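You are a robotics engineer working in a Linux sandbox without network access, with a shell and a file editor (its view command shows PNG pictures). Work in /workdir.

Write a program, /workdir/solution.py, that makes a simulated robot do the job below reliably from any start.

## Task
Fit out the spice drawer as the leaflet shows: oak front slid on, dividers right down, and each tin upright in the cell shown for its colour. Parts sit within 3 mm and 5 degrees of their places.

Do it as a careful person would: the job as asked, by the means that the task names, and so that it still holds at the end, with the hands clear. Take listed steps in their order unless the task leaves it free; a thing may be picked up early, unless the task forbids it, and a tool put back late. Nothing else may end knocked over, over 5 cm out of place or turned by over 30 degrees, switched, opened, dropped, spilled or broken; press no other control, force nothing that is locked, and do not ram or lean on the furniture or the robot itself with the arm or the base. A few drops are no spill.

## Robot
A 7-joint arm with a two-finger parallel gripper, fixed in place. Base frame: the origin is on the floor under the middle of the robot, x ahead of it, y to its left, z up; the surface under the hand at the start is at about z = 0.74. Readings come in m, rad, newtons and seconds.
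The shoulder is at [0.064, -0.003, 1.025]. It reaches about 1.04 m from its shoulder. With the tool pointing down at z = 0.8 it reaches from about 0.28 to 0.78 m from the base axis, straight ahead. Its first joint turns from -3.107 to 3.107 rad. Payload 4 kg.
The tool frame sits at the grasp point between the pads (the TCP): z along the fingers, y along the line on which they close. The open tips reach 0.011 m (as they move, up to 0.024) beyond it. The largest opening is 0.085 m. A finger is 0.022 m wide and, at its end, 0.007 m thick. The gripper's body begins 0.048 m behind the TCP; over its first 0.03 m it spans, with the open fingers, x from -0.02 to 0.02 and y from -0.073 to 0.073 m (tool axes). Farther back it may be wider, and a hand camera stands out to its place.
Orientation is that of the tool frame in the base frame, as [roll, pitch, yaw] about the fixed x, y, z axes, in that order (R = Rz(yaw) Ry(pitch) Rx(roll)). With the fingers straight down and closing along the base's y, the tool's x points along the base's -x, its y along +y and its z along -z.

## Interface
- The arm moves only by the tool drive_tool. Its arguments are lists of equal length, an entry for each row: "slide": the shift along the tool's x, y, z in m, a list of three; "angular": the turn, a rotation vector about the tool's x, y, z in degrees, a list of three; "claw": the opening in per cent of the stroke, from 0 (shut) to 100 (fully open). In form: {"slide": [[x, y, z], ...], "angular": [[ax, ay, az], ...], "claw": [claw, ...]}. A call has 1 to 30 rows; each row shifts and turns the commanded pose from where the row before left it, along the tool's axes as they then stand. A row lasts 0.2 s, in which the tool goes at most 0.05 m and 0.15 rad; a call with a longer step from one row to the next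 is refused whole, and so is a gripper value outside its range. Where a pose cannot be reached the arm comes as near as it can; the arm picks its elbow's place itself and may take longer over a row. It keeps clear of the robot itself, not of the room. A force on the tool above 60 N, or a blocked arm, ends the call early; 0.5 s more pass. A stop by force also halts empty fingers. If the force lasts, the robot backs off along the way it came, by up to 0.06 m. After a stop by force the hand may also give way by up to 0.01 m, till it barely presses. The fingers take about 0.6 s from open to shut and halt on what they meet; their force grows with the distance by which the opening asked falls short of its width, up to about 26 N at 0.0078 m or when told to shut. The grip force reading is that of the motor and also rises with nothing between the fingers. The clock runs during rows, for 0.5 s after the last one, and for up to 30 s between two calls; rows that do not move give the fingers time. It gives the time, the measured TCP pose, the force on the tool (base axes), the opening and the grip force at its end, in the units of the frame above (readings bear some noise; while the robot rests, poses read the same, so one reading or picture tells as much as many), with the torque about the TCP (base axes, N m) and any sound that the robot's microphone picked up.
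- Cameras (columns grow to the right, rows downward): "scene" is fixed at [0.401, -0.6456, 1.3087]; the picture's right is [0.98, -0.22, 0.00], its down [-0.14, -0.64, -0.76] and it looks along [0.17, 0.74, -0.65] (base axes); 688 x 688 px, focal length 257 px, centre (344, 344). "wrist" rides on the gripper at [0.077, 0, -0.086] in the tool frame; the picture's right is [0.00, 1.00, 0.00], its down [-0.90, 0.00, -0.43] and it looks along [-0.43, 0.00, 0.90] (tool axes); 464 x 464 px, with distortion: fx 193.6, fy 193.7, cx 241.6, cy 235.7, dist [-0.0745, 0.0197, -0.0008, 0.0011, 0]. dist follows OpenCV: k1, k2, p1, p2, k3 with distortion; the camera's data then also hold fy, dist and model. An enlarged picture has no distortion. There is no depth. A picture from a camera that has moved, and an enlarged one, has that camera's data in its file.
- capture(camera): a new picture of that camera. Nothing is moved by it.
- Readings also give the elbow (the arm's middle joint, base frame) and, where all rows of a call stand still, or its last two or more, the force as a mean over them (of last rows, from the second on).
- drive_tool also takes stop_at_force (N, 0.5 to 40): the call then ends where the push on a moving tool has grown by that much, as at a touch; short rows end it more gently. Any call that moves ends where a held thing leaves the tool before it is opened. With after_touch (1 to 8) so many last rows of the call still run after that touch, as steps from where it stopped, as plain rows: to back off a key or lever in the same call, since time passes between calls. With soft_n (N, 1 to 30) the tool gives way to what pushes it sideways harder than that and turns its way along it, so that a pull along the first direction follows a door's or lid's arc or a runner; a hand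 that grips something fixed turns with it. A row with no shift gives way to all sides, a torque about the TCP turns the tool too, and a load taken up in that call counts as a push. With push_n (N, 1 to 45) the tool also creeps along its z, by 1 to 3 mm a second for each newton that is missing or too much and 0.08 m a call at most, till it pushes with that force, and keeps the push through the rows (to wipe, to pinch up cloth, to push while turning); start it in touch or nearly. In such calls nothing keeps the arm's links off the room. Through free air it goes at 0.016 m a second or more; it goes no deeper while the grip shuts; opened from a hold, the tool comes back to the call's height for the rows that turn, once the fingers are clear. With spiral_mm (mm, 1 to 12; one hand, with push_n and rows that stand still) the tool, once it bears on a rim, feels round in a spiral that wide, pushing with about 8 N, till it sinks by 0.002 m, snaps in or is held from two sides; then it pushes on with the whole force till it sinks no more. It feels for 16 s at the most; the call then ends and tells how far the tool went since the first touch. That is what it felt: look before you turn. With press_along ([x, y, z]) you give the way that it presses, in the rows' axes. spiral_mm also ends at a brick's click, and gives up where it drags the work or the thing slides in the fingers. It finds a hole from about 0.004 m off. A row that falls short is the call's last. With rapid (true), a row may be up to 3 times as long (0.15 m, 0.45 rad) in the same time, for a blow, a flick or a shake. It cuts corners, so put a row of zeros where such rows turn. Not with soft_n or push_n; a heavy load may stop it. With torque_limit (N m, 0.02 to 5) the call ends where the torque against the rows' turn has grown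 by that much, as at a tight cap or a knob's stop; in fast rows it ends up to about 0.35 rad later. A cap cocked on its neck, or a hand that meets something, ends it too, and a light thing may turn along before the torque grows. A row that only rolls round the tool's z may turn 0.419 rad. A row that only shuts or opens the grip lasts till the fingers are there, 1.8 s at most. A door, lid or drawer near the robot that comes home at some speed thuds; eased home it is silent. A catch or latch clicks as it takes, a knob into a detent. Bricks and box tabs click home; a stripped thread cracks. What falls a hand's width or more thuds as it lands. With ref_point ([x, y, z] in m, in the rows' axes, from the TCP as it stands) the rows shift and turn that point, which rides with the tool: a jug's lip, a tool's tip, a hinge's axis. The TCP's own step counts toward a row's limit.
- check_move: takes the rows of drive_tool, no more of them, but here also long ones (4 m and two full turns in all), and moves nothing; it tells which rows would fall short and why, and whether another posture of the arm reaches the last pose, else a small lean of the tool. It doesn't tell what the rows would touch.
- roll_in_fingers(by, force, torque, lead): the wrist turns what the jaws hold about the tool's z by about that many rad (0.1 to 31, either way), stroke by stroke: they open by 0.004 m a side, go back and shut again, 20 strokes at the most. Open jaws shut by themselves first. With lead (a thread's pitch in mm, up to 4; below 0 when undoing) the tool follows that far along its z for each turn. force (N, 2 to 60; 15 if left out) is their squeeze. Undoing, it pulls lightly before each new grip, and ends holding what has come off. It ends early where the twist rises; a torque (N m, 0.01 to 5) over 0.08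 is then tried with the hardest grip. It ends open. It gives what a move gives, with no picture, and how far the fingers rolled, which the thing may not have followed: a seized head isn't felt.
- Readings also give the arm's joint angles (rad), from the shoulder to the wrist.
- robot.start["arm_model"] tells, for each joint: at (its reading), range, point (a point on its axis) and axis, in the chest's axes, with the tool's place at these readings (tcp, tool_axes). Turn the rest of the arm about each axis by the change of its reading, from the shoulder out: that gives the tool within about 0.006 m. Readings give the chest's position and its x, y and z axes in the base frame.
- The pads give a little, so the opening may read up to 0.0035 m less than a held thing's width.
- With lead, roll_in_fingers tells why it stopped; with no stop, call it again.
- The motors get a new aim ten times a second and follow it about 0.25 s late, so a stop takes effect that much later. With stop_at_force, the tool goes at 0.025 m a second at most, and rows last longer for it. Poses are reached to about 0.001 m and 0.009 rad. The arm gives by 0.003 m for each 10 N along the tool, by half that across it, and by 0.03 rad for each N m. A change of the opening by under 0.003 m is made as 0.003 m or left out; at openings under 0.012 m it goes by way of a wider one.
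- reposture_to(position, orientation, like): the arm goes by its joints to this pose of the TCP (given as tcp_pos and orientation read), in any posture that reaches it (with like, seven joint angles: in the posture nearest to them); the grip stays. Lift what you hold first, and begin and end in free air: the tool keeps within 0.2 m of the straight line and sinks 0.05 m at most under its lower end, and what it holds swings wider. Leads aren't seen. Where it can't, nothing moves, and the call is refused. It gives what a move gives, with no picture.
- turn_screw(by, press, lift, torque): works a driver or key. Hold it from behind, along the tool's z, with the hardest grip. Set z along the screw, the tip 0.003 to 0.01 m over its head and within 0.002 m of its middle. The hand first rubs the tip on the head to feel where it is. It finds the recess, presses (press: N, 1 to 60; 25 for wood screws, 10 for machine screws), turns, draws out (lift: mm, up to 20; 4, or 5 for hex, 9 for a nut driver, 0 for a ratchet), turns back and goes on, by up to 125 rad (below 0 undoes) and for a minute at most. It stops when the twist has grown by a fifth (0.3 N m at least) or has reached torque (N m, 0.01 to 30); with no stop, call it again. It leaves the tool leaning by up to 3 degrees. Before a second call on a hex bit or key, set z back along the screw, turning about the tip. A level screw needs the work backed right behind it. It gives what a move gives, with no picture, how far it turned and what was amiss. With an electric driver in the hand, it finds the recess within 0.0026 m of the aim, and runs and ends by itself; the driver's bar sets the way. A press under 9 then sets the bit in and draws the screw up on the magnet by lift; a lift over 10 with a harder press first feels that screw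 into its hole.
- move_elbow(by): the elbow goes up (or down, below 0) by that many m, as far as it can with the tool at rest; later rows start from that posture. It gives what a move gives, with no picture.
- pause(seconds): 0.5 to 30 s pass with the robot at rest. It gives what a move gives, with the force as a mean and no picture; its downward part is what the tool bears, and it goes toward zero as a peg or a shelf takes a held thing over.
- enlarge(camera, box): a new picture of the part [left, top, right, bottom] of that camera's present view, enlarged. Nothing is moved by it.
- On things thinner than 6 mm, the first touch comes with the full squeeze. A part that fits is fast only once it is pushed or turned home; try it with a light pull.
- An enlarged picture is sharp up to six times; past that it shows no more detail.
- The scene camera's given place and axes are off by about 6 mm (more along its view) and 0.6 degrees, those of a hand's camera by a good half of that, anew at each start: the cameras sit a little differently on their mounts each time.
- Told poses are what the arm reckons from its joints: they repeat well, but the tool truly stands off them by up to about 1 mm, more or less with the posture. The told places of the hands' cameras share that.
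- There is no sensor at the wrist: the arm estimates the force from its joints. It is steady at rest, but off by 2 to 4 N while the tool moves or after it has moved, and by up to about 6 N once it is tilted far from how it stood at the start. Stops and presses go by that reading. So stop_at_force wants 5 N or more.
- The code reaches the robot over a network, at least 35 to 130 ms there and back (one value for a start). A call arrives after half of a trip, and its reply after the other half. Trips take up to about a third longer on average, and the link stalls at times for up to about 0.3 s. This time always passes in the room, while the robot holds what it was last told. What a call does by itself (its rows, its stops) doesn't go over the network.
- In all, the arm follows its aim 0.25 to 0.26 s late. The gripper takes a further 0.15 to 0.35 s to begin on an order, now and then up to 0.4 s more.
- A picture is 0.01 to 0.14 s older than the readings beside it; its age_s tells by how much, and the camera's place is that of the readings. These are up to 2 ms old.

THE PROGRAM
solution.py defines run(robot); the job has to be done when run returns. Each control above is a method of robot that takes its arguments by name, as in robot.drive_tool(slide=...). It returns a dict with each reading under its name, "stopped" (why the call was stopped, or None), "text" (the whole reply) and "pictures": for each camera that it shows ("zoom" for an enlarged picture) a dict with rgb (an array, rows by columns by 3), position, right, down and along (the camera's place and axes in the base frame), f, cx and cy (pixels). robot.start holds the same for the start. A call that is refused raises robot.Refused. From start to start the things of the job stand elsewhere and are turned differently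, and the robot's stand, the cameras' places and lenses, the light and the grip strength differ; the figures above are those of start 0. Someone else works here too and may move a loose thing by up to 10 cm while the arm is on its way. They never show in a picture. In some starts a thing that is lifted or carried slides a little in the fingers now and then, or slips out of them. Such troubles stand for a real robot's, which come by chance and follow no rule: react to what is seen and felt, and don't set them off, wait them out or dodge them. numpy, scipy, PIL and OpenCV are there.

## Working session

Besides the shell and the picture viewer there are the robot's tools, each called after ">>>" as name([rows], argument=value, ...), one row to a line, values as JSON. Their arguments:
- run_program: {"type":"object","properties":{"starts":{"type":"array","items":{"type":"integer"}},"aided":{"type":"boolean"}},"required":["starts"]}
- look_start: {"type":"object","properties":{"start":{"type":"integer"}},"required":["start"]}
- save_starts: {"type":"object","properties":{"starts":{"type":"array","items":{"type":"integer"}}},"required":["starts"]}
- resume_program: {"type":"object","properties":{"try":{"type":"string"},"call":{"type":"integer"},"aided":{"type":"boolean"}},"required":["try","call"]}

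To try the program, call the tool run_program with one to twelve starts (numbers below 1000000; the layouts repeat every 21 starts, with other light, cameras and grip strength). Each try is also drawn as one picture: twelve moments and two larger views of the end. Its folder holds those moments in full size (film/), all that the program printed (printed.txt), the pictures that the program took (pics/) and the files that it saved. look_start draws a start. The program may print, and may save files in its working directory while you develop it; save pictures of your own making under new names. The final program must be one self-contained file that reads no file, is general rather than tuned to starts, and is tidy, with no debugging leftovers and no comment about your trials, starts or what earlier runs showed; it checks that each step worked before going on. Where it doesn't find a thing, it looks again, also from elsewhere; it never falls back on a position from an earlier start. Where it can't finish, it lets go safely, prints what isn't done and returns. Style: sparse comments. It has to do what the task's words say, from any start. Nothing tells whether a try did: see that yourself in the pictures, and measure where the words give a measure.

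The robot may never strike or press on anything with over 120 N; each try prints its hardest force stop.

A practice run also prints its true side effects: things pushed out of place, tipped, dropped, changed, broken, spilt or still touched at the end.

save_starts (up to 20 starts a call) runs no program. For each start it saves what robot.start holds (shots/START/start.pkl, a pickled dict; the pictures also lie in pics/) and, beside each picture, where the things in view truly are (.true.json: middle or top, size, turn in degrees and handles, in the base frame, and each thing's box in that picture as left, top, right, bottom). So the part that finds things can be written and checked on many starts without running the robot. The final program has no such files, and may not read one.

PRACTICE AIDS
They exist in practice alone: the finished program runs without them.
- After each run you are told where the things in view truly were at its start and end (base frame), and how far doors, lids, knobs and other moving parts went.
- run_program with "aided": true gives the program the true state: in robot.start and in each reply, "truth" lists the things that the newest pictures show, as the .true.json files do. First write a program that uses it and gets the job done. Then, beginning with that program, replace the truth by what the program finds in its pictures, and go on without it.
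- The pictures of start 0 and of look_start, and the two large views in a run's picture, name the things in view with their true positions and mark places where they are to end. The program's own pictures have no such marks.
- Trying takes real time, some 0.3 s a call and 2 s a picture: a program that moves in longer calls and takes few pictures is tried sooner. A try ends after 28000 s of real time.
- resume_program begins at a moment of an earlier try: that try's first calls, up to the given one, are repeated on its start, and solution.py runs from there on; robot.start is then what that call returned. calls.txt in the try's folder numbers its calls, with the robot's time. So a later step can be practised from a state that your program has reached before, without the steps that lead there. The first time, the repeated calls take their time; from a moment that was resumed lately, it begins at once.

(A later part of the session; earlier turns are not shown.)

```bash
cd /workdir && cat src/f_job.py
```

```text
# The tool's pose, the part's pose in the tool, the width held, the opening on the way in;
# the room that the hand has, and what is in its way.
Grasp = namedtuple('Grasp', 'cost tool held width opening room blocker', defaults=[None] * 4 + [0.0, None])

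# The tool's poses along the way, the part as it passes them, and the parts that have to make way.
Drag = namedtuple('Drag', 'tools ghosts blockers')

# Ways to put a part down, each with the number of grips that it then still needs to stand upright.
RESTS = [(0, frame())] + [(grips, frame(turn=side * np.pi / 2 * axis)) for grips, axis in ((1, Y), (2, X)) for side in (1, -1)]
GRIP_COST = 5


def rests(shape, held, opening):
    """Those ways that leave the hand pointing well down and clear of the table."""
    for grips, rest in RESTS:
        tool = rest @ inv(held)
        if tool[2, 2] < -np.cos(58 * DEG) and apply(tool, hand_points(opening))[:, 2].min() > apply(rest, shape.hull())[:, 2].min():
            # By its grooves, the front comes upright in one go.
            yield grips - int(shape is FRONT_KIND.whole and rest[2, 1] > 0.5), rest


def pinch(base, width, depth, slant):
    """The tool over the base, closing along its y and slanted about that, with the fingers' foremost corner so deep."""
    pad = (0.01 * np.cos(slant) + 0.011 * abs(np.sin(slant)) - depth) * Z
    return base @ tool_down(pad, 0.0, slant) @ frame((0.01 - tip_reach(width)) * Z)


def tin_holds():
    """Holds from all sides: cost, the tool's pose in the tin's frame, width and openings."""
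    for slant, depth in itertools.product(np.arange(-150, 151, 7.5) * DEG, (0.017, 0.03, 0.042, 0.055, 0.068)):
        hold = tool_down(-depth * Z, 0.0, slant) @ frame((0.01 - tip_reach(TIN[0])) * Z)
        yield 0.3 * abs(slant) + 10 * abs(depth - 0.0425 + 0.02 * np.cos(slant)), hold, TIN[0], (0.078, 0.064)


def board_holds(kind):
    """Likewise for a board: by its faces, or from one face by its edges, its grooves or its finger pull."""
    (a, b), h = kind.whole.size[:2] / 2, kind.whole.size[2]
    xs, on_face = (0.015, -0.015, 0.045, -0.045), {side: frame((0, side * b, 0), -side * np.pi / 2 * X) for side in (1, -1)}
    rims = [frame((x, 0, -h * k), k * np.pi * X) for x in xs for k in (0, 1)]
    rims += [frame((side * a, 0, -h / 2), side * np.pi / 2 * Y) for side in (1, -1)]
    spots = [(cost, rim, 2 * b, depth, (2 * b + 0.02, 2 * b + 0.012)) for rim in rims for cost, depth in ((0, 0.022), (0.7, 0.013))]
    if kind is FRONT_KIND:
        spots += [(0.7, frame(-0.052 * Z) @ on_face[1] @ frame(turn=np.pi / 2 * Z), 0.068, 0.0055, (0.073,)),
                  (0.7, frame(-(h + PULL[2]) / 2 * Z) @ on_face[-1], h - PULL[2], 0.0055, (0.085,))]
    else:
        spots += [(0.7, frame((x, 0, -h / 2)) @ face, h, 0.0055, (h + 0.012, h + 0.006)) for x in xs for face in on_face.values()]
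    for (cost, base, width, depth, openings), slant, spin in itertools.product(spots, np.arange(-45, 46, 7.5) * DEG, (0, np.pi)):
        hold = pinch(base @ frame(turn=spin * Z), width, depth, slant)
        yield cost + 5 * abs(base[0, 3]), hold, width, openings


class Job(Scene):
    """Handles the parts; trim is added to the aim in the drawer, to make up for how far off the tins have landed."""

    def __init__(self, robot):
        super().__init__(robot)
        self.trim, self.grasp = np.zeros(3), None
        self.failed, self.asides, self.reserved = [], [], []

    def best_place(self, step, held):
        """Of the step's places, the handiest for a part that is held that way, after how far it lies out of reach."""
        ways = []
        for angle in step.turns:
            place = step.place @ frame(turn=angle * DEG * Z)
            tool = raised(self.drawer.pose @ place, step.entry + 0.015) @ inv(held)
            ways.append((max(-self.arm.spare_reach(tool), 0), abs(self.arm.split(tool)[1]), place))
        return min(ways, key=lambda way: 100 * way[0] + way[1])[::2]

    def can_get_to(self, tool):
        """Whether the arm reaches the pose, and also the way there from above."""
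        before = tool @ frame(-0.06 * Z)
        return all(map(self.arm.can_reach, (tool, self.arm.within_reach(before), self.arm.within_reach(self.high(before)))))

    def fallen_grasps(self, part):
        """Ways to take a part that does not stand; a tin is taken with the jaws closing on the level."""
        if part.kind is TIN_KIND:
            axis = frame(part.pose[:3, 3], np.arctan2(*part.pose[1::-1, 2]) * Z) @ frame(turn=tilt(part.pose) * Y)
            bases = [axis @ frame(turn=spin * Z) for spin in np.arange(0, 360, 15) * DEG]
            bases, holds = [base for base in bases if abs(base[2, 1]) < 0.3], tin_holds()
        else:
            # A board that is a little askew to the fingers turns to fit them.
            bases = [raised(turned_about(part.pose, part.middle(), skew * part.pose[:3, 0]), 0.02 * abs(skew))
                     for skew in (0, 3 * DEG, -3 * DEG)]
            holds = board_holds(part.kind)
        for (cost, hold, width, openings), base in itertools.product(holds, bases):
            tool = base @ hold
            cost += 10 * np.linalg.norm(np.cross(base[:3, 2], part.pose[:3, 2]))
            if tool[2, 2] < -np.cos(58 * DEG) and self.can_get_to(tool):
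                grips, rest = next(rests(part.kind.whole, inv(hold), openings[0]), (0, None))
                yaw = abs(self.arm.split(tool)[1])
                palm = hand_points(openings[-1])[hand_points(openings[-1])[:, 2] < -0.02]
                if rest is not None and yaw < 150 * DEG and part.distance(apply(tool, palm)).min() > 0.002:
                    cost += GRIP_COST * grips + 2 + tool[2, 2] + (rest @ hold)[2, 2] + yaw / 10
                    for k, opening in enumerate(openings):
                        yield Grasp(cost + 0.2 * k, tool, inv(hold), width, opening)

    def grasps(self, part):
        """Ways to take a part that stands; far out, the hand tips towards it."""
        if part.kind is TIN_KIND:
            azimuth = self.arm.azimuth(part.pose) - heading(part.pose)
            bases = [(part.pose @ frame(turn=(azimuth + a * DEG) * Z), 0.0, 0.027, abs(a) / 300) for a in range(-120, 121, 15)]
            openings = (0.072, 0.062)
        elif part.kind is FRONT_KIND:
            bases, openings = [(part.pose, x, 0.03, abs(x) * 20) for x in (0, -0.015, 0.015)], (0.046, 0.036)
        else:
            depths = ((0.02 if part.kind is SHORT_KIND else 0.027, 0), (0.008, 1.5))
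            bases, openings = [(part.pose @ frame(turn=a * Z), 0.0, *depth) for a in (0, np.pi) for depth in depths], (0.022,)
        step = next(step for step in self.todo if step.kind is part.kind)
        for (base, x, depth, cost), lean in itertools.product(bases, np.array([0, 8, -8, 16, -16, 24, -24]) * DEG):
            hold = pinch(frame(x * X), part.size[1], depth, lean)
            cost += 200 * self.best_place(step, inv(hold))[0]
            pad, inward = apply(hold, (tip_reach(part.size[1]) - 0.01) * Z), np.sign(apply(inv(base), self.arm.shoulder)[1])
            for tip in np.arange(0, 20) * DEG:
                tool = base @ turned_about(hold, pad, -inward * tip * X)
                if self.arm.spare_reach(raised(tool, 0.015)) > 0:
                    for k, opening in enumerate(openings):
                        yield Grasp(cost + abs(lean) + 5 * tip + 0.2 * k, tool, inv(hold), part.size[1], opening)
                    break

    def plan_grasp(self, part, worst=np.inf):
        """The best grasp, given the room for the hand and those that have failed before."""
        best = Grasp(worst)
        for grasp in sorted(self.fallen_grasps(part) if part.tipped() else self.grasps(part), key=lambda grasp: grasp.cost):
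            if grasp.cost > best.cost:
                break
            hand = hand_points(grasp.opening)
            room, nearest = self.clearance(apply(grasp.tool, np.vstack([hand, hand[::3] - 0.03 * Z, hand[::3] - 0.06 * Z])), part)
            cost = grasp.cost + 100 * max(0.014 - room, 0) + 1000 * max(0.004 - room, 0)
            cost += sum(alike(tool, grasp.tool, 0.01) for tool in self.failed)
            if cost < best.cost:
                best = grasp._replace(cost=cost, room=room, blocker=nearest if room < 0.002 else None)
        return best

    def grasp_for(self, part):
        grasp = self.plan_grasp(part)
        if grasp.tool is None:
            raise Trouble(f'the {part.kind.name} is out of reach')
        log('grasp', part.kind.name, round(grasp.cost, 2), grasp.tool[:3, 3], 'yaw', round(heading(grasp.tool) / DEG), 'lean', self.arm.split(grasp.tool)[0] / DEG, grasp.width, grasp.opening, 'pad', inv(grasp.held)[:3, 3] * 1e3)  # DEV
        return grasp

    def holds_it(self):
        return -max(0.0035, 0.1 * self.grasp.width) < self.arm.width - self.grasp.width

    def move(self, *tools, **options):
        """Moves the tool and checks that what it holds is still there; False if it met something."""
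        arm, part = self.arm, self.part
        done = arm.go(*tools, **options)
        if part and (not self.holds_it() or 'left the tool' in (arm.stopped or '')):
            self.part, arm.load = None, np.zeros(3)
            part.pose = arm.pose @ self.held
            raise Slipped(f'the {part.kind.name} slipped out of the fingers')
        if not done and 'stop_at_force' not in options:
            raise Trouble('the arm did not get where it was sent')
        return done

    def carry(self, *poses, **options):
        """Moves the held part through these poses of its own."""
        return self.move(*[pose @ inv(self.held) for pose in poses], **options)

    def travel(self, tool, **options):
        if abs(self.arm.joints[2]) > 1.3 and not self.part:
            self.arm.unwind(tool_down((0.5, 0, TABLE + 0.3), 0.0))
        self.move(*self.way_to(tool), **options)

    def locate(self, part):
        """Looks at a standing part from where the hand will come down on it."""
        name, tool = part.kind.name, self.grasp_for(part).tool
        if part.kind is not TIN_KIND:
            # From over its middle, both ends of a board show as clean outlines.
            tool = self.view_from(part.pose[:3, 3] + 0.18 * Z, heading(tool))
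        self.travel(tool, width=0.08)
        tag('pre ' + name)  # DEV
        shot = self.eye.look(part.corners(0.015))
        guesses = search([shot], part.shape, around(part.pose, 0.012), part.pose[2, 3], [heading(part.pose)], 2, 0.001, 0.003)
        guesses = [frame(guess[:3, 3], part.pose[:3, :3]) for guess in guesses]
        pose, score = best_fit([shot], part.shape, [part.pose] + guesses, ON_TABLE)
        log('pre', pose[:3, 3], 'moved', (pose[:3, 3] - part.pose[:3, 3]) * 1e3, round(wrap(heading(pose) - heading(part.pose)) / DEG, 2), 'support', round(score, 2))  # DEV
        if score < 0.25:
            raise Trouble(f'the {name} is no longer where it was')
        part.pose = pose
        tag('wide')  # DEV
        self.notice(self.eye.look(apply(frame(pose[:3, 3]), box_corners((-0.1, -0.1, 0), (0.1, 0.1, 0)))), pose)

    def pick(self, part):
        arm, name, grasp = self.arm, part.kind.name, self.grasp_for(part)
        self.grasp, self.lost = grasp, [part] + [other for other in self.lost if other is not part]
        self.failed.append(grasp.tool)
        before = grasp.tool @ frame(-0.06 * Z)
        self.travel(before, width=grasp.opening, wait=2)
        if not self.move(before, grasp.tool, stop_at_force=8):
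            raise Trouble(f'something is in the way of the {name}')
        # To catch a flat divider's edges, the fingertips have to scrape along what it lies on.
        sink = 0.004 * (grasp.width == LONG[2])
        arm.go(raised(arm.aim, grasp.tool[2, 3] - sink - arm.pose[2, 3]), free=False)
        arm.go(width=0.0, wait=7, free=False)
        if not self.holds_it() or arm.width > grasp.width + 0.003:
            raise Trouble(f'the fingers missed the {name}')
        self.part = part
        self.failed.pop()
        self.note_hold(frame((inv(arm.pose) @ grasp.tool)[:3, 3] * (X + Z)) @ grasp.held)
        self.move(raised(arm.aim, 0.02), step=0.006)
        self.move(self.high(arm.aim), step=0.02)

    def note_hold(self, held):
        self.held, self.arm.load = held, apply(held, -self.part.size[2] * Z)

    def measure_hold(self, also=np.zeros((0, 3))):
        """Sees how the part sits in the fingers; gives the picture, with the part masked out."""
        arm, kind = self.arm, self.part.kind
        top = apply(arm.pose @ self.held, kind.whole.outline()[0])
        top = top[apply(inv(arm.pose), top)[:, 0] > -0.03]
        foot = apply(arm.pose @ self.held, kind.whole.hull()) if kind is TIN_KIND else top + 0.008 * arm.pose[:3, 0]
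        tag('held ' + kind.name)  # DEV
        _REC['held'] = self.held.copy()  # DEV
        shot = self.eye.look(np.vstack([top, foot, also]))
        expected = shot.tool @ self.held
        if kind is TIN_KIND:
            guesses = [raised(expected, -slid) for slid in np.arange(0, 0.021, 0.004)]
            pose = best_fit([shot], kind.whole, guesses, (0.005, 0.0005, 0.002, 0.002, 0.002, 0.005))[0]
        else:
            pose = fit([shot], kind.whole, expected, (0.003, 0.0005, 0.0003, 0.002, 0.002, 0.005), (0.002, 0.001, 0.001))
        d = inv(expected) @ pose; log('hold', d[:3, 3] * 1e3, rotvec(d) / DEG, round(support([shot], kind.whole, pose), 2))  # DEV
        self.note_hold(inv(shot.tool) @ pose)
        shot.hide(apply(pose, kind.whole.hull()))
        return shot

    def follow_drawer(self, shot):
        drawer = fit(self.hide_seated([shot]), DRAWER_SHAPE, self.drawer.pose, (0.003, 0.003, 0, 0, 0, 0.01))
        score = support([shot], DRAWER_SHAPE, drawer)
        d = inv(self.drawer.pose) @ drawer; log('drawer now', d[:3, 3] * 1e3, rotvec(d) / DEG, round(score, 2))  # DEV
        if score < 0.15:
            raise Trouble('the drawer is no longer where it was')
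        self.drawer.pose = drawer

    def lower(self, pose, force, step=0.004):
        """Lowers the held part till it bears on something; gives how far above the pose that is."""
        self.carry(raised(pose, -0.004), step=step, stop_at_force=force, free=False)
        left = (self.arm.pose @ self.held)[2, 3] - pose[2, 3]
        log('lower left', round(left * 1e3, 1))  # DEV
        return left

    def release(self):
        arm = self.arm
        arm.go(width=min(self.grasp.width + 0.014, self.grasp.opening), wait=6, free=False)
        self.part, arm.load = None, np.zeros(3)
        self.move(arm.aim @ frame(-0.035 * Z), step=0.012)

    def set_down(self, pose):
        self.travel(pose @ inv(self.held))
        if self.carry(raised(pose, 0.008), stop_at_force=8):
            self.lower(raised(pose, -0.012), 7, 0.0015)
        self.part.pose = self.arm.pose @ self.held
        self.release()

    def places(self, rest):
        """Poses on the table for the held part in that attitude, each with its prop: a divider on end leans on a tin."""
< truncated lines 257-313 >
...thwise."""
        axes = frame(turn=(heading(part.pose) - wrap(heading(part.pose) - heading(self.drawer.pose), np.pi / 2)) * Z)
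        body, stride, queue, seen = part.body(), np.array([0.015, 0.005, 0]), [(0, [(0, 0, 0)])], set()
        least = min(self.distance(body), 0.003) - 0.004
        while queue:
            cost, cells = heapq.heappop(queue)
            a, b, _ = cells[-1]
            if (a, b) not in seen and abs(a) < 20 and abs(b) < 20:
                seen.add((a, b))
                way = apply(axes, cells * stride)
                room = self.distance(body + way[-1])
                if room > 0.012 and a % 2 == b % 6 == 0:
                    yield way
                for da, db in ((1, 0), (-1, 0), (0, 1), (0, -1))[:(room > least) * (4 if part.flat() else 2)]:
                    heapq.heappush(queue, (cost + 2 + abs(da) + 2000 * max(0.004 - room, 0), cells + [(a + da, b + db, 0)]))

    def drag_tools(self, part, way):
        """The roomiest poses for the shut fingers along the way, and their room: on a flat board, behind one that leans."""
        arm, choices = self.arm, []
        spot = part.size[1] / 2 * Z if part.flat() else -unit(way[-1]) * (part.size[0] / 2 + 0.018) - 0.004 * Z
        spot, across = spot + part.middle() + tip_reach(0) * Z, np.cross(Z, part.pose[:3, 0])
        for up, off, k in itertools.product((0, 0.007, -0.007), (0, 0.004, -0.004), range(4)):
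            tool = tool_down(spot + up * part.pose[:3, 2] + off * across, heading(part.pose) + k * np.pi / 2)
            if abs(arm.split(tool)[1]) < 140 * DEG:
                farthest = frame(min(way, key=lambda shift: arm.spare_reach(frame(shift) @ tool)))
                tool = inv(farthest) @ arm.within_reach(farthest @ tool)
                room = self.distance(apply(tool, hand_points(0.0)) + way[::2, None])
                choices.append(([frame(shift) @ tool for shift in way], min(room, 0.008)))
        return max(choices, key=lambda choice: choice[1])

    def plan_drag(self, part):
        """How to slide a board over the table to where it can be taken, if the drawer or the rack hems it in."""
        body, bare, drags = part.body(), copy.copy(self), []
        bare.loose = []
        if part.kind is TIN_KIND or abs(part.pose[2, 0]) > 0.2 or body[:, 2].min() > TABLE + 0.004 or bare.distance(body) > 0.012:
            return None
        if all(gap(tool, part.pose) > 0.09 for tool in self.failed) and bare.plan_grasp(part).room > 0.004:
            return None
        for way in itertools.islice(bare.drag_ways(part), 16):
            ghosts = [Part(part.kind, frame(shift) @ part.pose) for shift in way]
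            grasp, (tools, room) = bare.plan_grasp(ghosts[-1]), bare.drag_tools(part, way)
            if room > -0.002 and grasp.room > 0.007:
                swept = np.vstack([ghost.body() for ghost in ghosts] + [apply(tool, hand_points(0.0)) for tool in tools]
                                  + [apply(grasp.tool, hand_points(grasp.opening))])
                blockers = [other for other in self.loose if other is not part and other.distance(swept).min() < 0.006]
                drags.append(Drag(tools, ghosts, blockers))
        return min(drags, key=lambda drag: len(drag.blockers), default=None)

    def drag(self, part, tools):
        arm, name = self.arm, part.kind.name
        self.lost.append(copy.copy(part))
        log('drag', name, tools[0][:3, 3], tools[-1][:3, 3], arm.split(tools[0]), part.flat())  # DEV
        self.travel(tools[0], width=0.0)
        self.move(raised(tools[0], -0.008 * part.flat()), stop_at_force=6, free=False)
        touch = arm.pose[2, 3] - tools[0][2, 3]
        if touch > 0.009:
            raise Trouble(f'something is in the way of the {name}')
        if part.flat():
            self.move(*[raised(tool, touch - 0.003) for tool in tools], step=0.008, free=False)
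        else:
            self.move(*[raised(tool, touch + 0.001) for tool in tools], stop_at_force=10)
        part.pose = frame((arm.pose - tools[0])[:3, 3] * (X + Y)) @ part.pose
        if not self.examine(part):
            raise Trouble(f'the {name} has not slid along')

    def make_room(self, step, part):
        """Stands the part and all fallen tins up, and puts aside what is in the way of the fingers or in the part's place."""
        place = self.seat(step).body()
        for _ in range(10):
            awkward = [other for other in self.loose if (other.tipped() and (other is part or other.kind is TIN_KIND))
                       or (other is not part and other.distance(place).min() < 0.004)]
            target = max(awkward, key=lambda other: other.middle()[2], default=part)
            grasp, drag = self.plan_grasp(target), self.plan_drag(target)
            self.reserved = drag.ghosts if drag else []
            if drag and drag.blockers:
                self.stand_aside(min(drag.blockers, key=lambda other: self.plan_grasp(other).cost))
            elif drag:
                self.drag(target, drag.tools)
            elif grasp.blocker in self.loose and self.plan_grasp(grasp.blocker).cost < grasp.cost:
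                self.stand_aside(grasp.blocker)
                if target.tipped() and not self.examine(target):
                    break
            elif awkward:
                self.stand_aside(target)
            else:
                return
        raise Trouble(f'the way to the {step.name} is not clear')

    def level(self, place):
        """Presses the held part onto something flat, which sets it straight in the fingers."""
        arm, size = self.arm, self.part.size
        if self.part.kind is FRONT_KIND:
            rest = self.drawer.pose @ frame(0.02 * X) @ place
        else:
            rests = [self.drawer.pose @ frame((0, side * (DRAWER[1] - WALL) / 2, size[2]), a * Z)
                     for side in (1, -1) for a in (0, np.pi)]
            rest = min(rests, key=lambda r: abs(arm.split(r @ inv(self.held))[1]) + np.linalg.norm(r[:2, 3]))
        self.travel(rest @ inv(self.held))
        self.carry(raised(rest, 0.02), stop_at_force=8)
        left = self.lower(raised(rest, -0.012), 9, 0.002) - 0.012
        self.note_hold(inv(arm.pose) @ raised(arm.pose @ self.held, -left))
        log('level', round(left * 1e3, 1))  # DEV

    def weave_in(self, seat, step):
        """Starts a part into its grooves, weaving about as it sinks so that both sides find their way."""
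        rows = np.arange(1, 58)
        weave = np.c_[np.sin(rows * np.pi / 5), np.sin(rows * np.pi / 2)] * 0.0012
        way = np.c_[weave, step.entry - np.linspace(-0.0025, 0.005, len(rows))]
        # The front keeps off the drawer till it is past the rim.
        off = -0.002 * Y * (step.kind is FRONT_KIND)
        way = [off + (step.entry + 0.008) * Z, off + way[0] * Z] + list(way + np.outer(np.clip(1 - rows / 12, 0, 1), off))
        return self.carry(*[seat @ frame(point) for point in way], stop_at_force=12, free=False)

    def look_at_place(self, seat):
        """Looks from beside it whether the place of the held part is clear."""
        tool = self.high(self.drawer.pose @ frame(-0.07 * X) @ inv(self.drawer.pose) @ seat @ inv(self.held))
        self.travel(tool @ frame(-0.06 * X))
        tag('place')  # DEV
        shot = self.eye.look(apply(seat, self.part.shape.corners(0.05)))
        shot.hide(apply(shot.tool @ self.held, self.part.shape.hull()))
        self.notice(shot, seat)

    def insert(self, step):
        arm, kind = self.arm, step.kind
        place = self.best_place(step, self.held)[1]
        if kind is FRONT_KIND:
            self.look_at_place(self.drawer.pose @ place)
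        for _ in range(4):
            seat = self.drawer.pose @ place
            self.travel(seat @ inv(self.held))
            self.carry(raised(seat, step.entry + 0.015), step=0.015, stop_at_force=8)
            self.follow_drawer(self.measure_hold(apply(seat, box_corners((-0.03, -0.07, 0), (0.03, 0.07, 0)))))
            seat = frame(self.trim) @ self.drawer.pose @ place
            if kind is TIN_KIND or self.weave_in(seat, step):
                # The fingers on a short divider have to stop above the long one.
                end, allowed = (0.027, -0.001) if kind is SHORT_KIND else (0.0, 0.012)
                if self.lower(raised(seat, end), 10) < allowed:
                    self.loose.remove(self.part)
                    self.part.pose = seat
                    return self.release()
            log('RETRY', step.name)  # DEV
            self.move(self.high(arm.aim), step=0.01)
            if kind is not TIN_KIND:
                self.level(place)
        raise Trouble(f'the {step.name} does not go in')

    def press(self, step, force):
        """Pushes on the top of a part with the shut fingers; gives how far above its place it stays."""
        arm, seat = self.arm, self.seat(step).pose
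        yaw = heading(arm.aim) - wrap(heading(arm.aim) - heading(seat), np.pi)
        tool = raised(tool_down(seat[:3, 3], yaw), tip_reach(0))
        self.move(raised(tool, max(0.03, arm.aim[2, 3] - tool[2, 3])), width=0.0, wait=4)
        self.move(raised(tool, -0.005), step=0.005, stop_at_force=force, free=False)
        left = arm.pose[2, 3] - tool[2, 3]
        log('press left', round(left * 1e3, 1))  # DEV
        self.move(raised(arm.aim, 0.02))
        return left

    def inspect(self, step):
        """Looks straight down on a part's place; gives how far off it sits."""
        seat, shape = self.seat(step), step.kind.seated
        yaw = np.clip(self.arm.split(self.arm.aim)[1], -100 * DEG, 100 * DEG) + self.arm.azimuth(seat.pose)
        beside = 0.04 * seat.pose[:3, 1] * -1 * (step.kind is FRONT_KIND)
        self.travel(self.view_from(seat.pose[:3, 3] + beside + 0.17 * Z, yaw), width=0.07)
        tag('after ' + step.name)  # DEV
        shot = self.eye.look(apply(seat.pose, box_corners((-0.09, -0.08, 0), (0.09, 0.08, 0))))
        # A divider's ends are out of sight in the grooves.
        lengthwise = 0.003 * (step.kind in (TIN_KIND, FRONT_KIND))
        pose, score = best_fit([shot], shape, [seat.pose], (lengthwise, 0.003, 0, 0, 0, 0.01))
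        if step.kind is TIN_KIND or step.kind is FRONT_KIND:
            shot.hide(apply(pose, shape.hull()))
        self.follow_drawer(shot)
        off = (pose - self.seat(step).pose)[:2, 3]
        log('inspect', step.name, off * 1e3, round(score, 2))  # DEV
        if score < 0.2:
            raise Trouble(f'the {step.name} is not in its place')
        return off

    def centre(self, step, off):
        """Shuts the fingers on a tin along the diagonal of its cell that it is off by, which centres it."""
        arm, seat = self.arm, frame(self.trim) @ self.seat(step).pose
        tools = [seat @ tool_down((0, 0, tip_reach(TIN[0]) - 0.027), a * DEG) for a in step.turns]
        tool = max(tools, key=lambda t: abs(t[:2, 1] @ off) - 1e-5 * abs(arm.split(t)[1]))
        self.travel(tool, width=0.064)
        if self.move(tool, stop_at_force=8):
            arm.go(width=0.0, wait=6, free=False)
            arm.go(width=0.062, wait=6, free=False)
        self.move(raised(arm.aim, 0.035), step=0.012)

    def settle(self, step):
        """Brings a part that is in its place right home, and checks that."""
        if step.kind is TIN_KIND:
            off = self.inspect(step)
            self.trim = np.clip(self.trim - 0.4 * np.r_[off, 0].clip(-0.002, 0.002), -0.0015, 0.0015)
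            for _ in range(3):
                if np.linalg.norm(off) > 0.0016:
                    self.centre(step, off)
                    off = self.inspect(step)
            if np.linalg.norm(off) < 0.0028:
                return
        else:
            for force, allowed in ((10, 0.002), (16, 0.002), (24, 0.0035)):
                if self.press(step, force) < allowed and np.linalg.norm(self.inspect(step)) < 0.004:
                    return
        raise Trouble(f'the {step.name} is not in its place')

    def review(self):
        """Looks at each tin once more; one that has been shifted is centred, or else has to be done again."""
        for step in [step for step in self.done if step.kind is TIN_KIND]:
            self.done.remove(step)
            self.todo.append(step)
            if np.linalg.norm(self.inspect(step)) > 0.0022:
                self.settle(step)
            self.done.append(self.todo.pop())

    def fit_part(self, step):
        parts = [part for part in self.loose if part.kind is step.kind]
        if step.kind is TIN_KIND:
            part = self.choose_tin(step, parts)
        else:
            part = min(parts, key=lambda part: self.plan_grasp(part).cost, default=None)
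        if not part:
            raise Missing(f'the {step.name} is not to be found')
        self.make_room(step, part)
        self.locate(part)
        self.pick(part)
        try:
            self.measure_hold()
            self.insert(step)
        except Slipped:
            if gap(part.pose, self.seat(step).pose) > 0.01:
                raise
            self.loose.remove(part)
            self.arm.go(self.high(self.arm.aim))
        self.settle(step)

    def let_go(self):
        """Puts down what the hand holds, a board where it came from, and lifts the hand clear."""
        arm = self.arm
        try:
            if self.part:
                self.set_down(self.plan_aside() if self.part.kind is TIN_KIND else self.part.pose)
        except Trouble:
            self.part, arm.load = None, np.zeros(3)
        if not arm.claw:
            arm.go(width=min(arm.width + 0.014, 0.085), wait=5, free=False)
        arm.go(self.high(arm.aim), step=0.02, wait=1)

    def run(self):
        known, setbacks = False, Counter()
        while True:
            # Tins don't depend on each other, so one that fails for good is left out.
            steps = [step for step in self.todo if setbacks[step.name] < 6 or step.kind is not TIN_KIND]
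            if not steps or setbacks[steps[0].name] >= 6:
                break
            step = steps[0]
            try:
                if not known:
                    self.take_stock()
                    known = True
                self.fit_part(step)
                self.todo.remove(step)
                self.done.append(step)
                if not self.todo:
                    self.review()
            except Exception as trouble:
                if not isinstance(trouble, Trouble): import traceback; print(traceback.format_exc())  # DEV
                print(f'{step.name}: {trouble}')
                log('TROUBLE', round(self.arm.t, 1), trouble)  # DEV
                setbacks[step.name] += 3 if isinstance(trouble, Missing) else 1
                known = False
                self.let_go()
        if self.drawer:
            self.arm.go(*self.way_to(self.view_from(self.drawer.pose[:3, 3] + 0.35 * Z, 0.0)))
        print('Not done: ' + ', '.join(step.name for step in self.todo) if self.todo else 'The drawer is fitted out.')


def run(robot):
    Job(robot).run()
```

```bash
cd /workdir && sed -n 252,318p src/f_job.py
```

```text
        self.part.pose = self.arm.pose @ self.held
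        self.release()

    def places(self, rest):
        """Poses on the table for the held part in that attitude, each with its prop: a divider on end leans on a tin."""
        shape = self.part.kind.whole
        (length, thick), yaws = shape.size[:2], np.arange(0, 360, 15) * DEG
        if abs(rest[2, 0]) > 0.5 and thick < 0.01:
            lean = thick / length + 4 * DEG
            out = (TIN[0] + thick) / 2 + 0.002 + (TIN[2] - length / 2) * lean
            poses = [resting(shape, (0, side * out, 0), frame(turn=side * lean * X) @ rest) for side in (1, -1)]
            spots = [(tin, np.r_[tin.pose[:2, 3], TABLE]) for tin in self.loose if tin.kind is TIN_KIND and not tin.tipped()]
        else:
            poses = [resting(shape, (0, 0, 0), rest)]
            spots = [(None, spot) for spot in lattice(np.arange(0.4, 0.74, 0.035), np.arange(*AREA[2:], 0.035), [TABLE])]
        return [(prop, frame(spot, yaw * Z) @ pose) for prop, spot in spots for yaw in yaws for pose in poses]

    def roomy_places(self, rest):
        """Those that are clear of all else, the roomiest and handiest first."""
        arm, body = self.arm, Part(self.part.kind, frame()).body()
        props, poses = zip(*self.places(rest))
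        bodies = np.array([apply(pose, body[::len(body) // 60]) for pose in poses])
        # Other work lies on the table behind the drawer, so only the stretch beside and before it is used.
        ahead = apply(inv(self.drawer.pose), bodies)[..., 0]
        room = np.min([bodies[..., 0] - 0.34, ahead + 0.2, 0.53 - ahead], axis=(0, 2))
        for thing in self.things() + self.reserved + [self.seat(step) for step in self.todo]:
            room = np.minimum(room, thing.distance(bodies).min(1) + [prop is thing for prop in props])
        handy = self.drawer.pose @ frame(0.3 * X)
        ways = [(0.1 * gap(pose, handy) + 0.01 * abs(arm.split(pose @ inv(self.held))[1]) - min(spare, 0.06), pose)
                for pose, spare in zip(poses, room) if spare > 0.015]
        return [pose for _, pose in sorted(ways, key=lambda way: way[0])]

    def plan_aside(self):
        """Where to put the held part down: upright if the grip allows, else so that the next grip does better."""
        arm, kind, hand = self.arm, self.part.kind, hand_points(self.grasp.opening)
        for detour, (grips, rest) in itertools.product((0, 1), rests(kind.whole, self.held, self.grasp.opening)):
            for pose in self.roomy_places(rest):
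                tool = pose @ inv(self.held)
                if (abs(arm.split(tool)[1]) < 140 * DEG and self.can_get_to(tool)
                        and not any(alike(pose, former, 0.06) for former in self.asides)
                        and self.clearance(apply(tool, np.vstack([hand, hand[::3] - 0.035 * Z])))[0] > 0.007
                        and self.plan_grasp(Part(kind, pose), max(GRIP_COST * (grips + detour) - 1, 2)).tool is not None):
                    log('aside', pose[:3, 3], tilt(pose) / DEG, 'lean', arm.split(tool))  # DEV
                    self.asides += [pose] * bool(grips)
                    return pose
        raise Trouble(f'there is no room to put the {kind.name} down')

    def stand_aside(self, part):
        """Takes a part up and puts it down where there is room, as often as it takes to get it upright."""
        for _ in range(5):
            if not part.tipped():
                self.locate(part)
            self.pick(part)
            self.set_down(self.plan_aside())
            if not self.examine(part):
                break
            if not part.tipped():
                return
        raise Trouble(f'the {part.kind.name} does not stand yet')

    def drag_ways(self, part):
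        """Shifts that slide a board into the open, the shortest way first; one that leans only goes lengthwise."""
        axes = frame(turn=(heading(part.pose) - wrap(heading(part.pose) - heading(self.drawer.pose), np.pi / 2)) * Z)
        body, stride, queue, seen = part.body(), np.array([0.015, 0.005, 0]), [(0, [(0, 0, 0)])], set()
        least = min(self.distance(body), 0.003) - 0.004
        while queue:
            cost, cells = heapq.heappop(queue)
```

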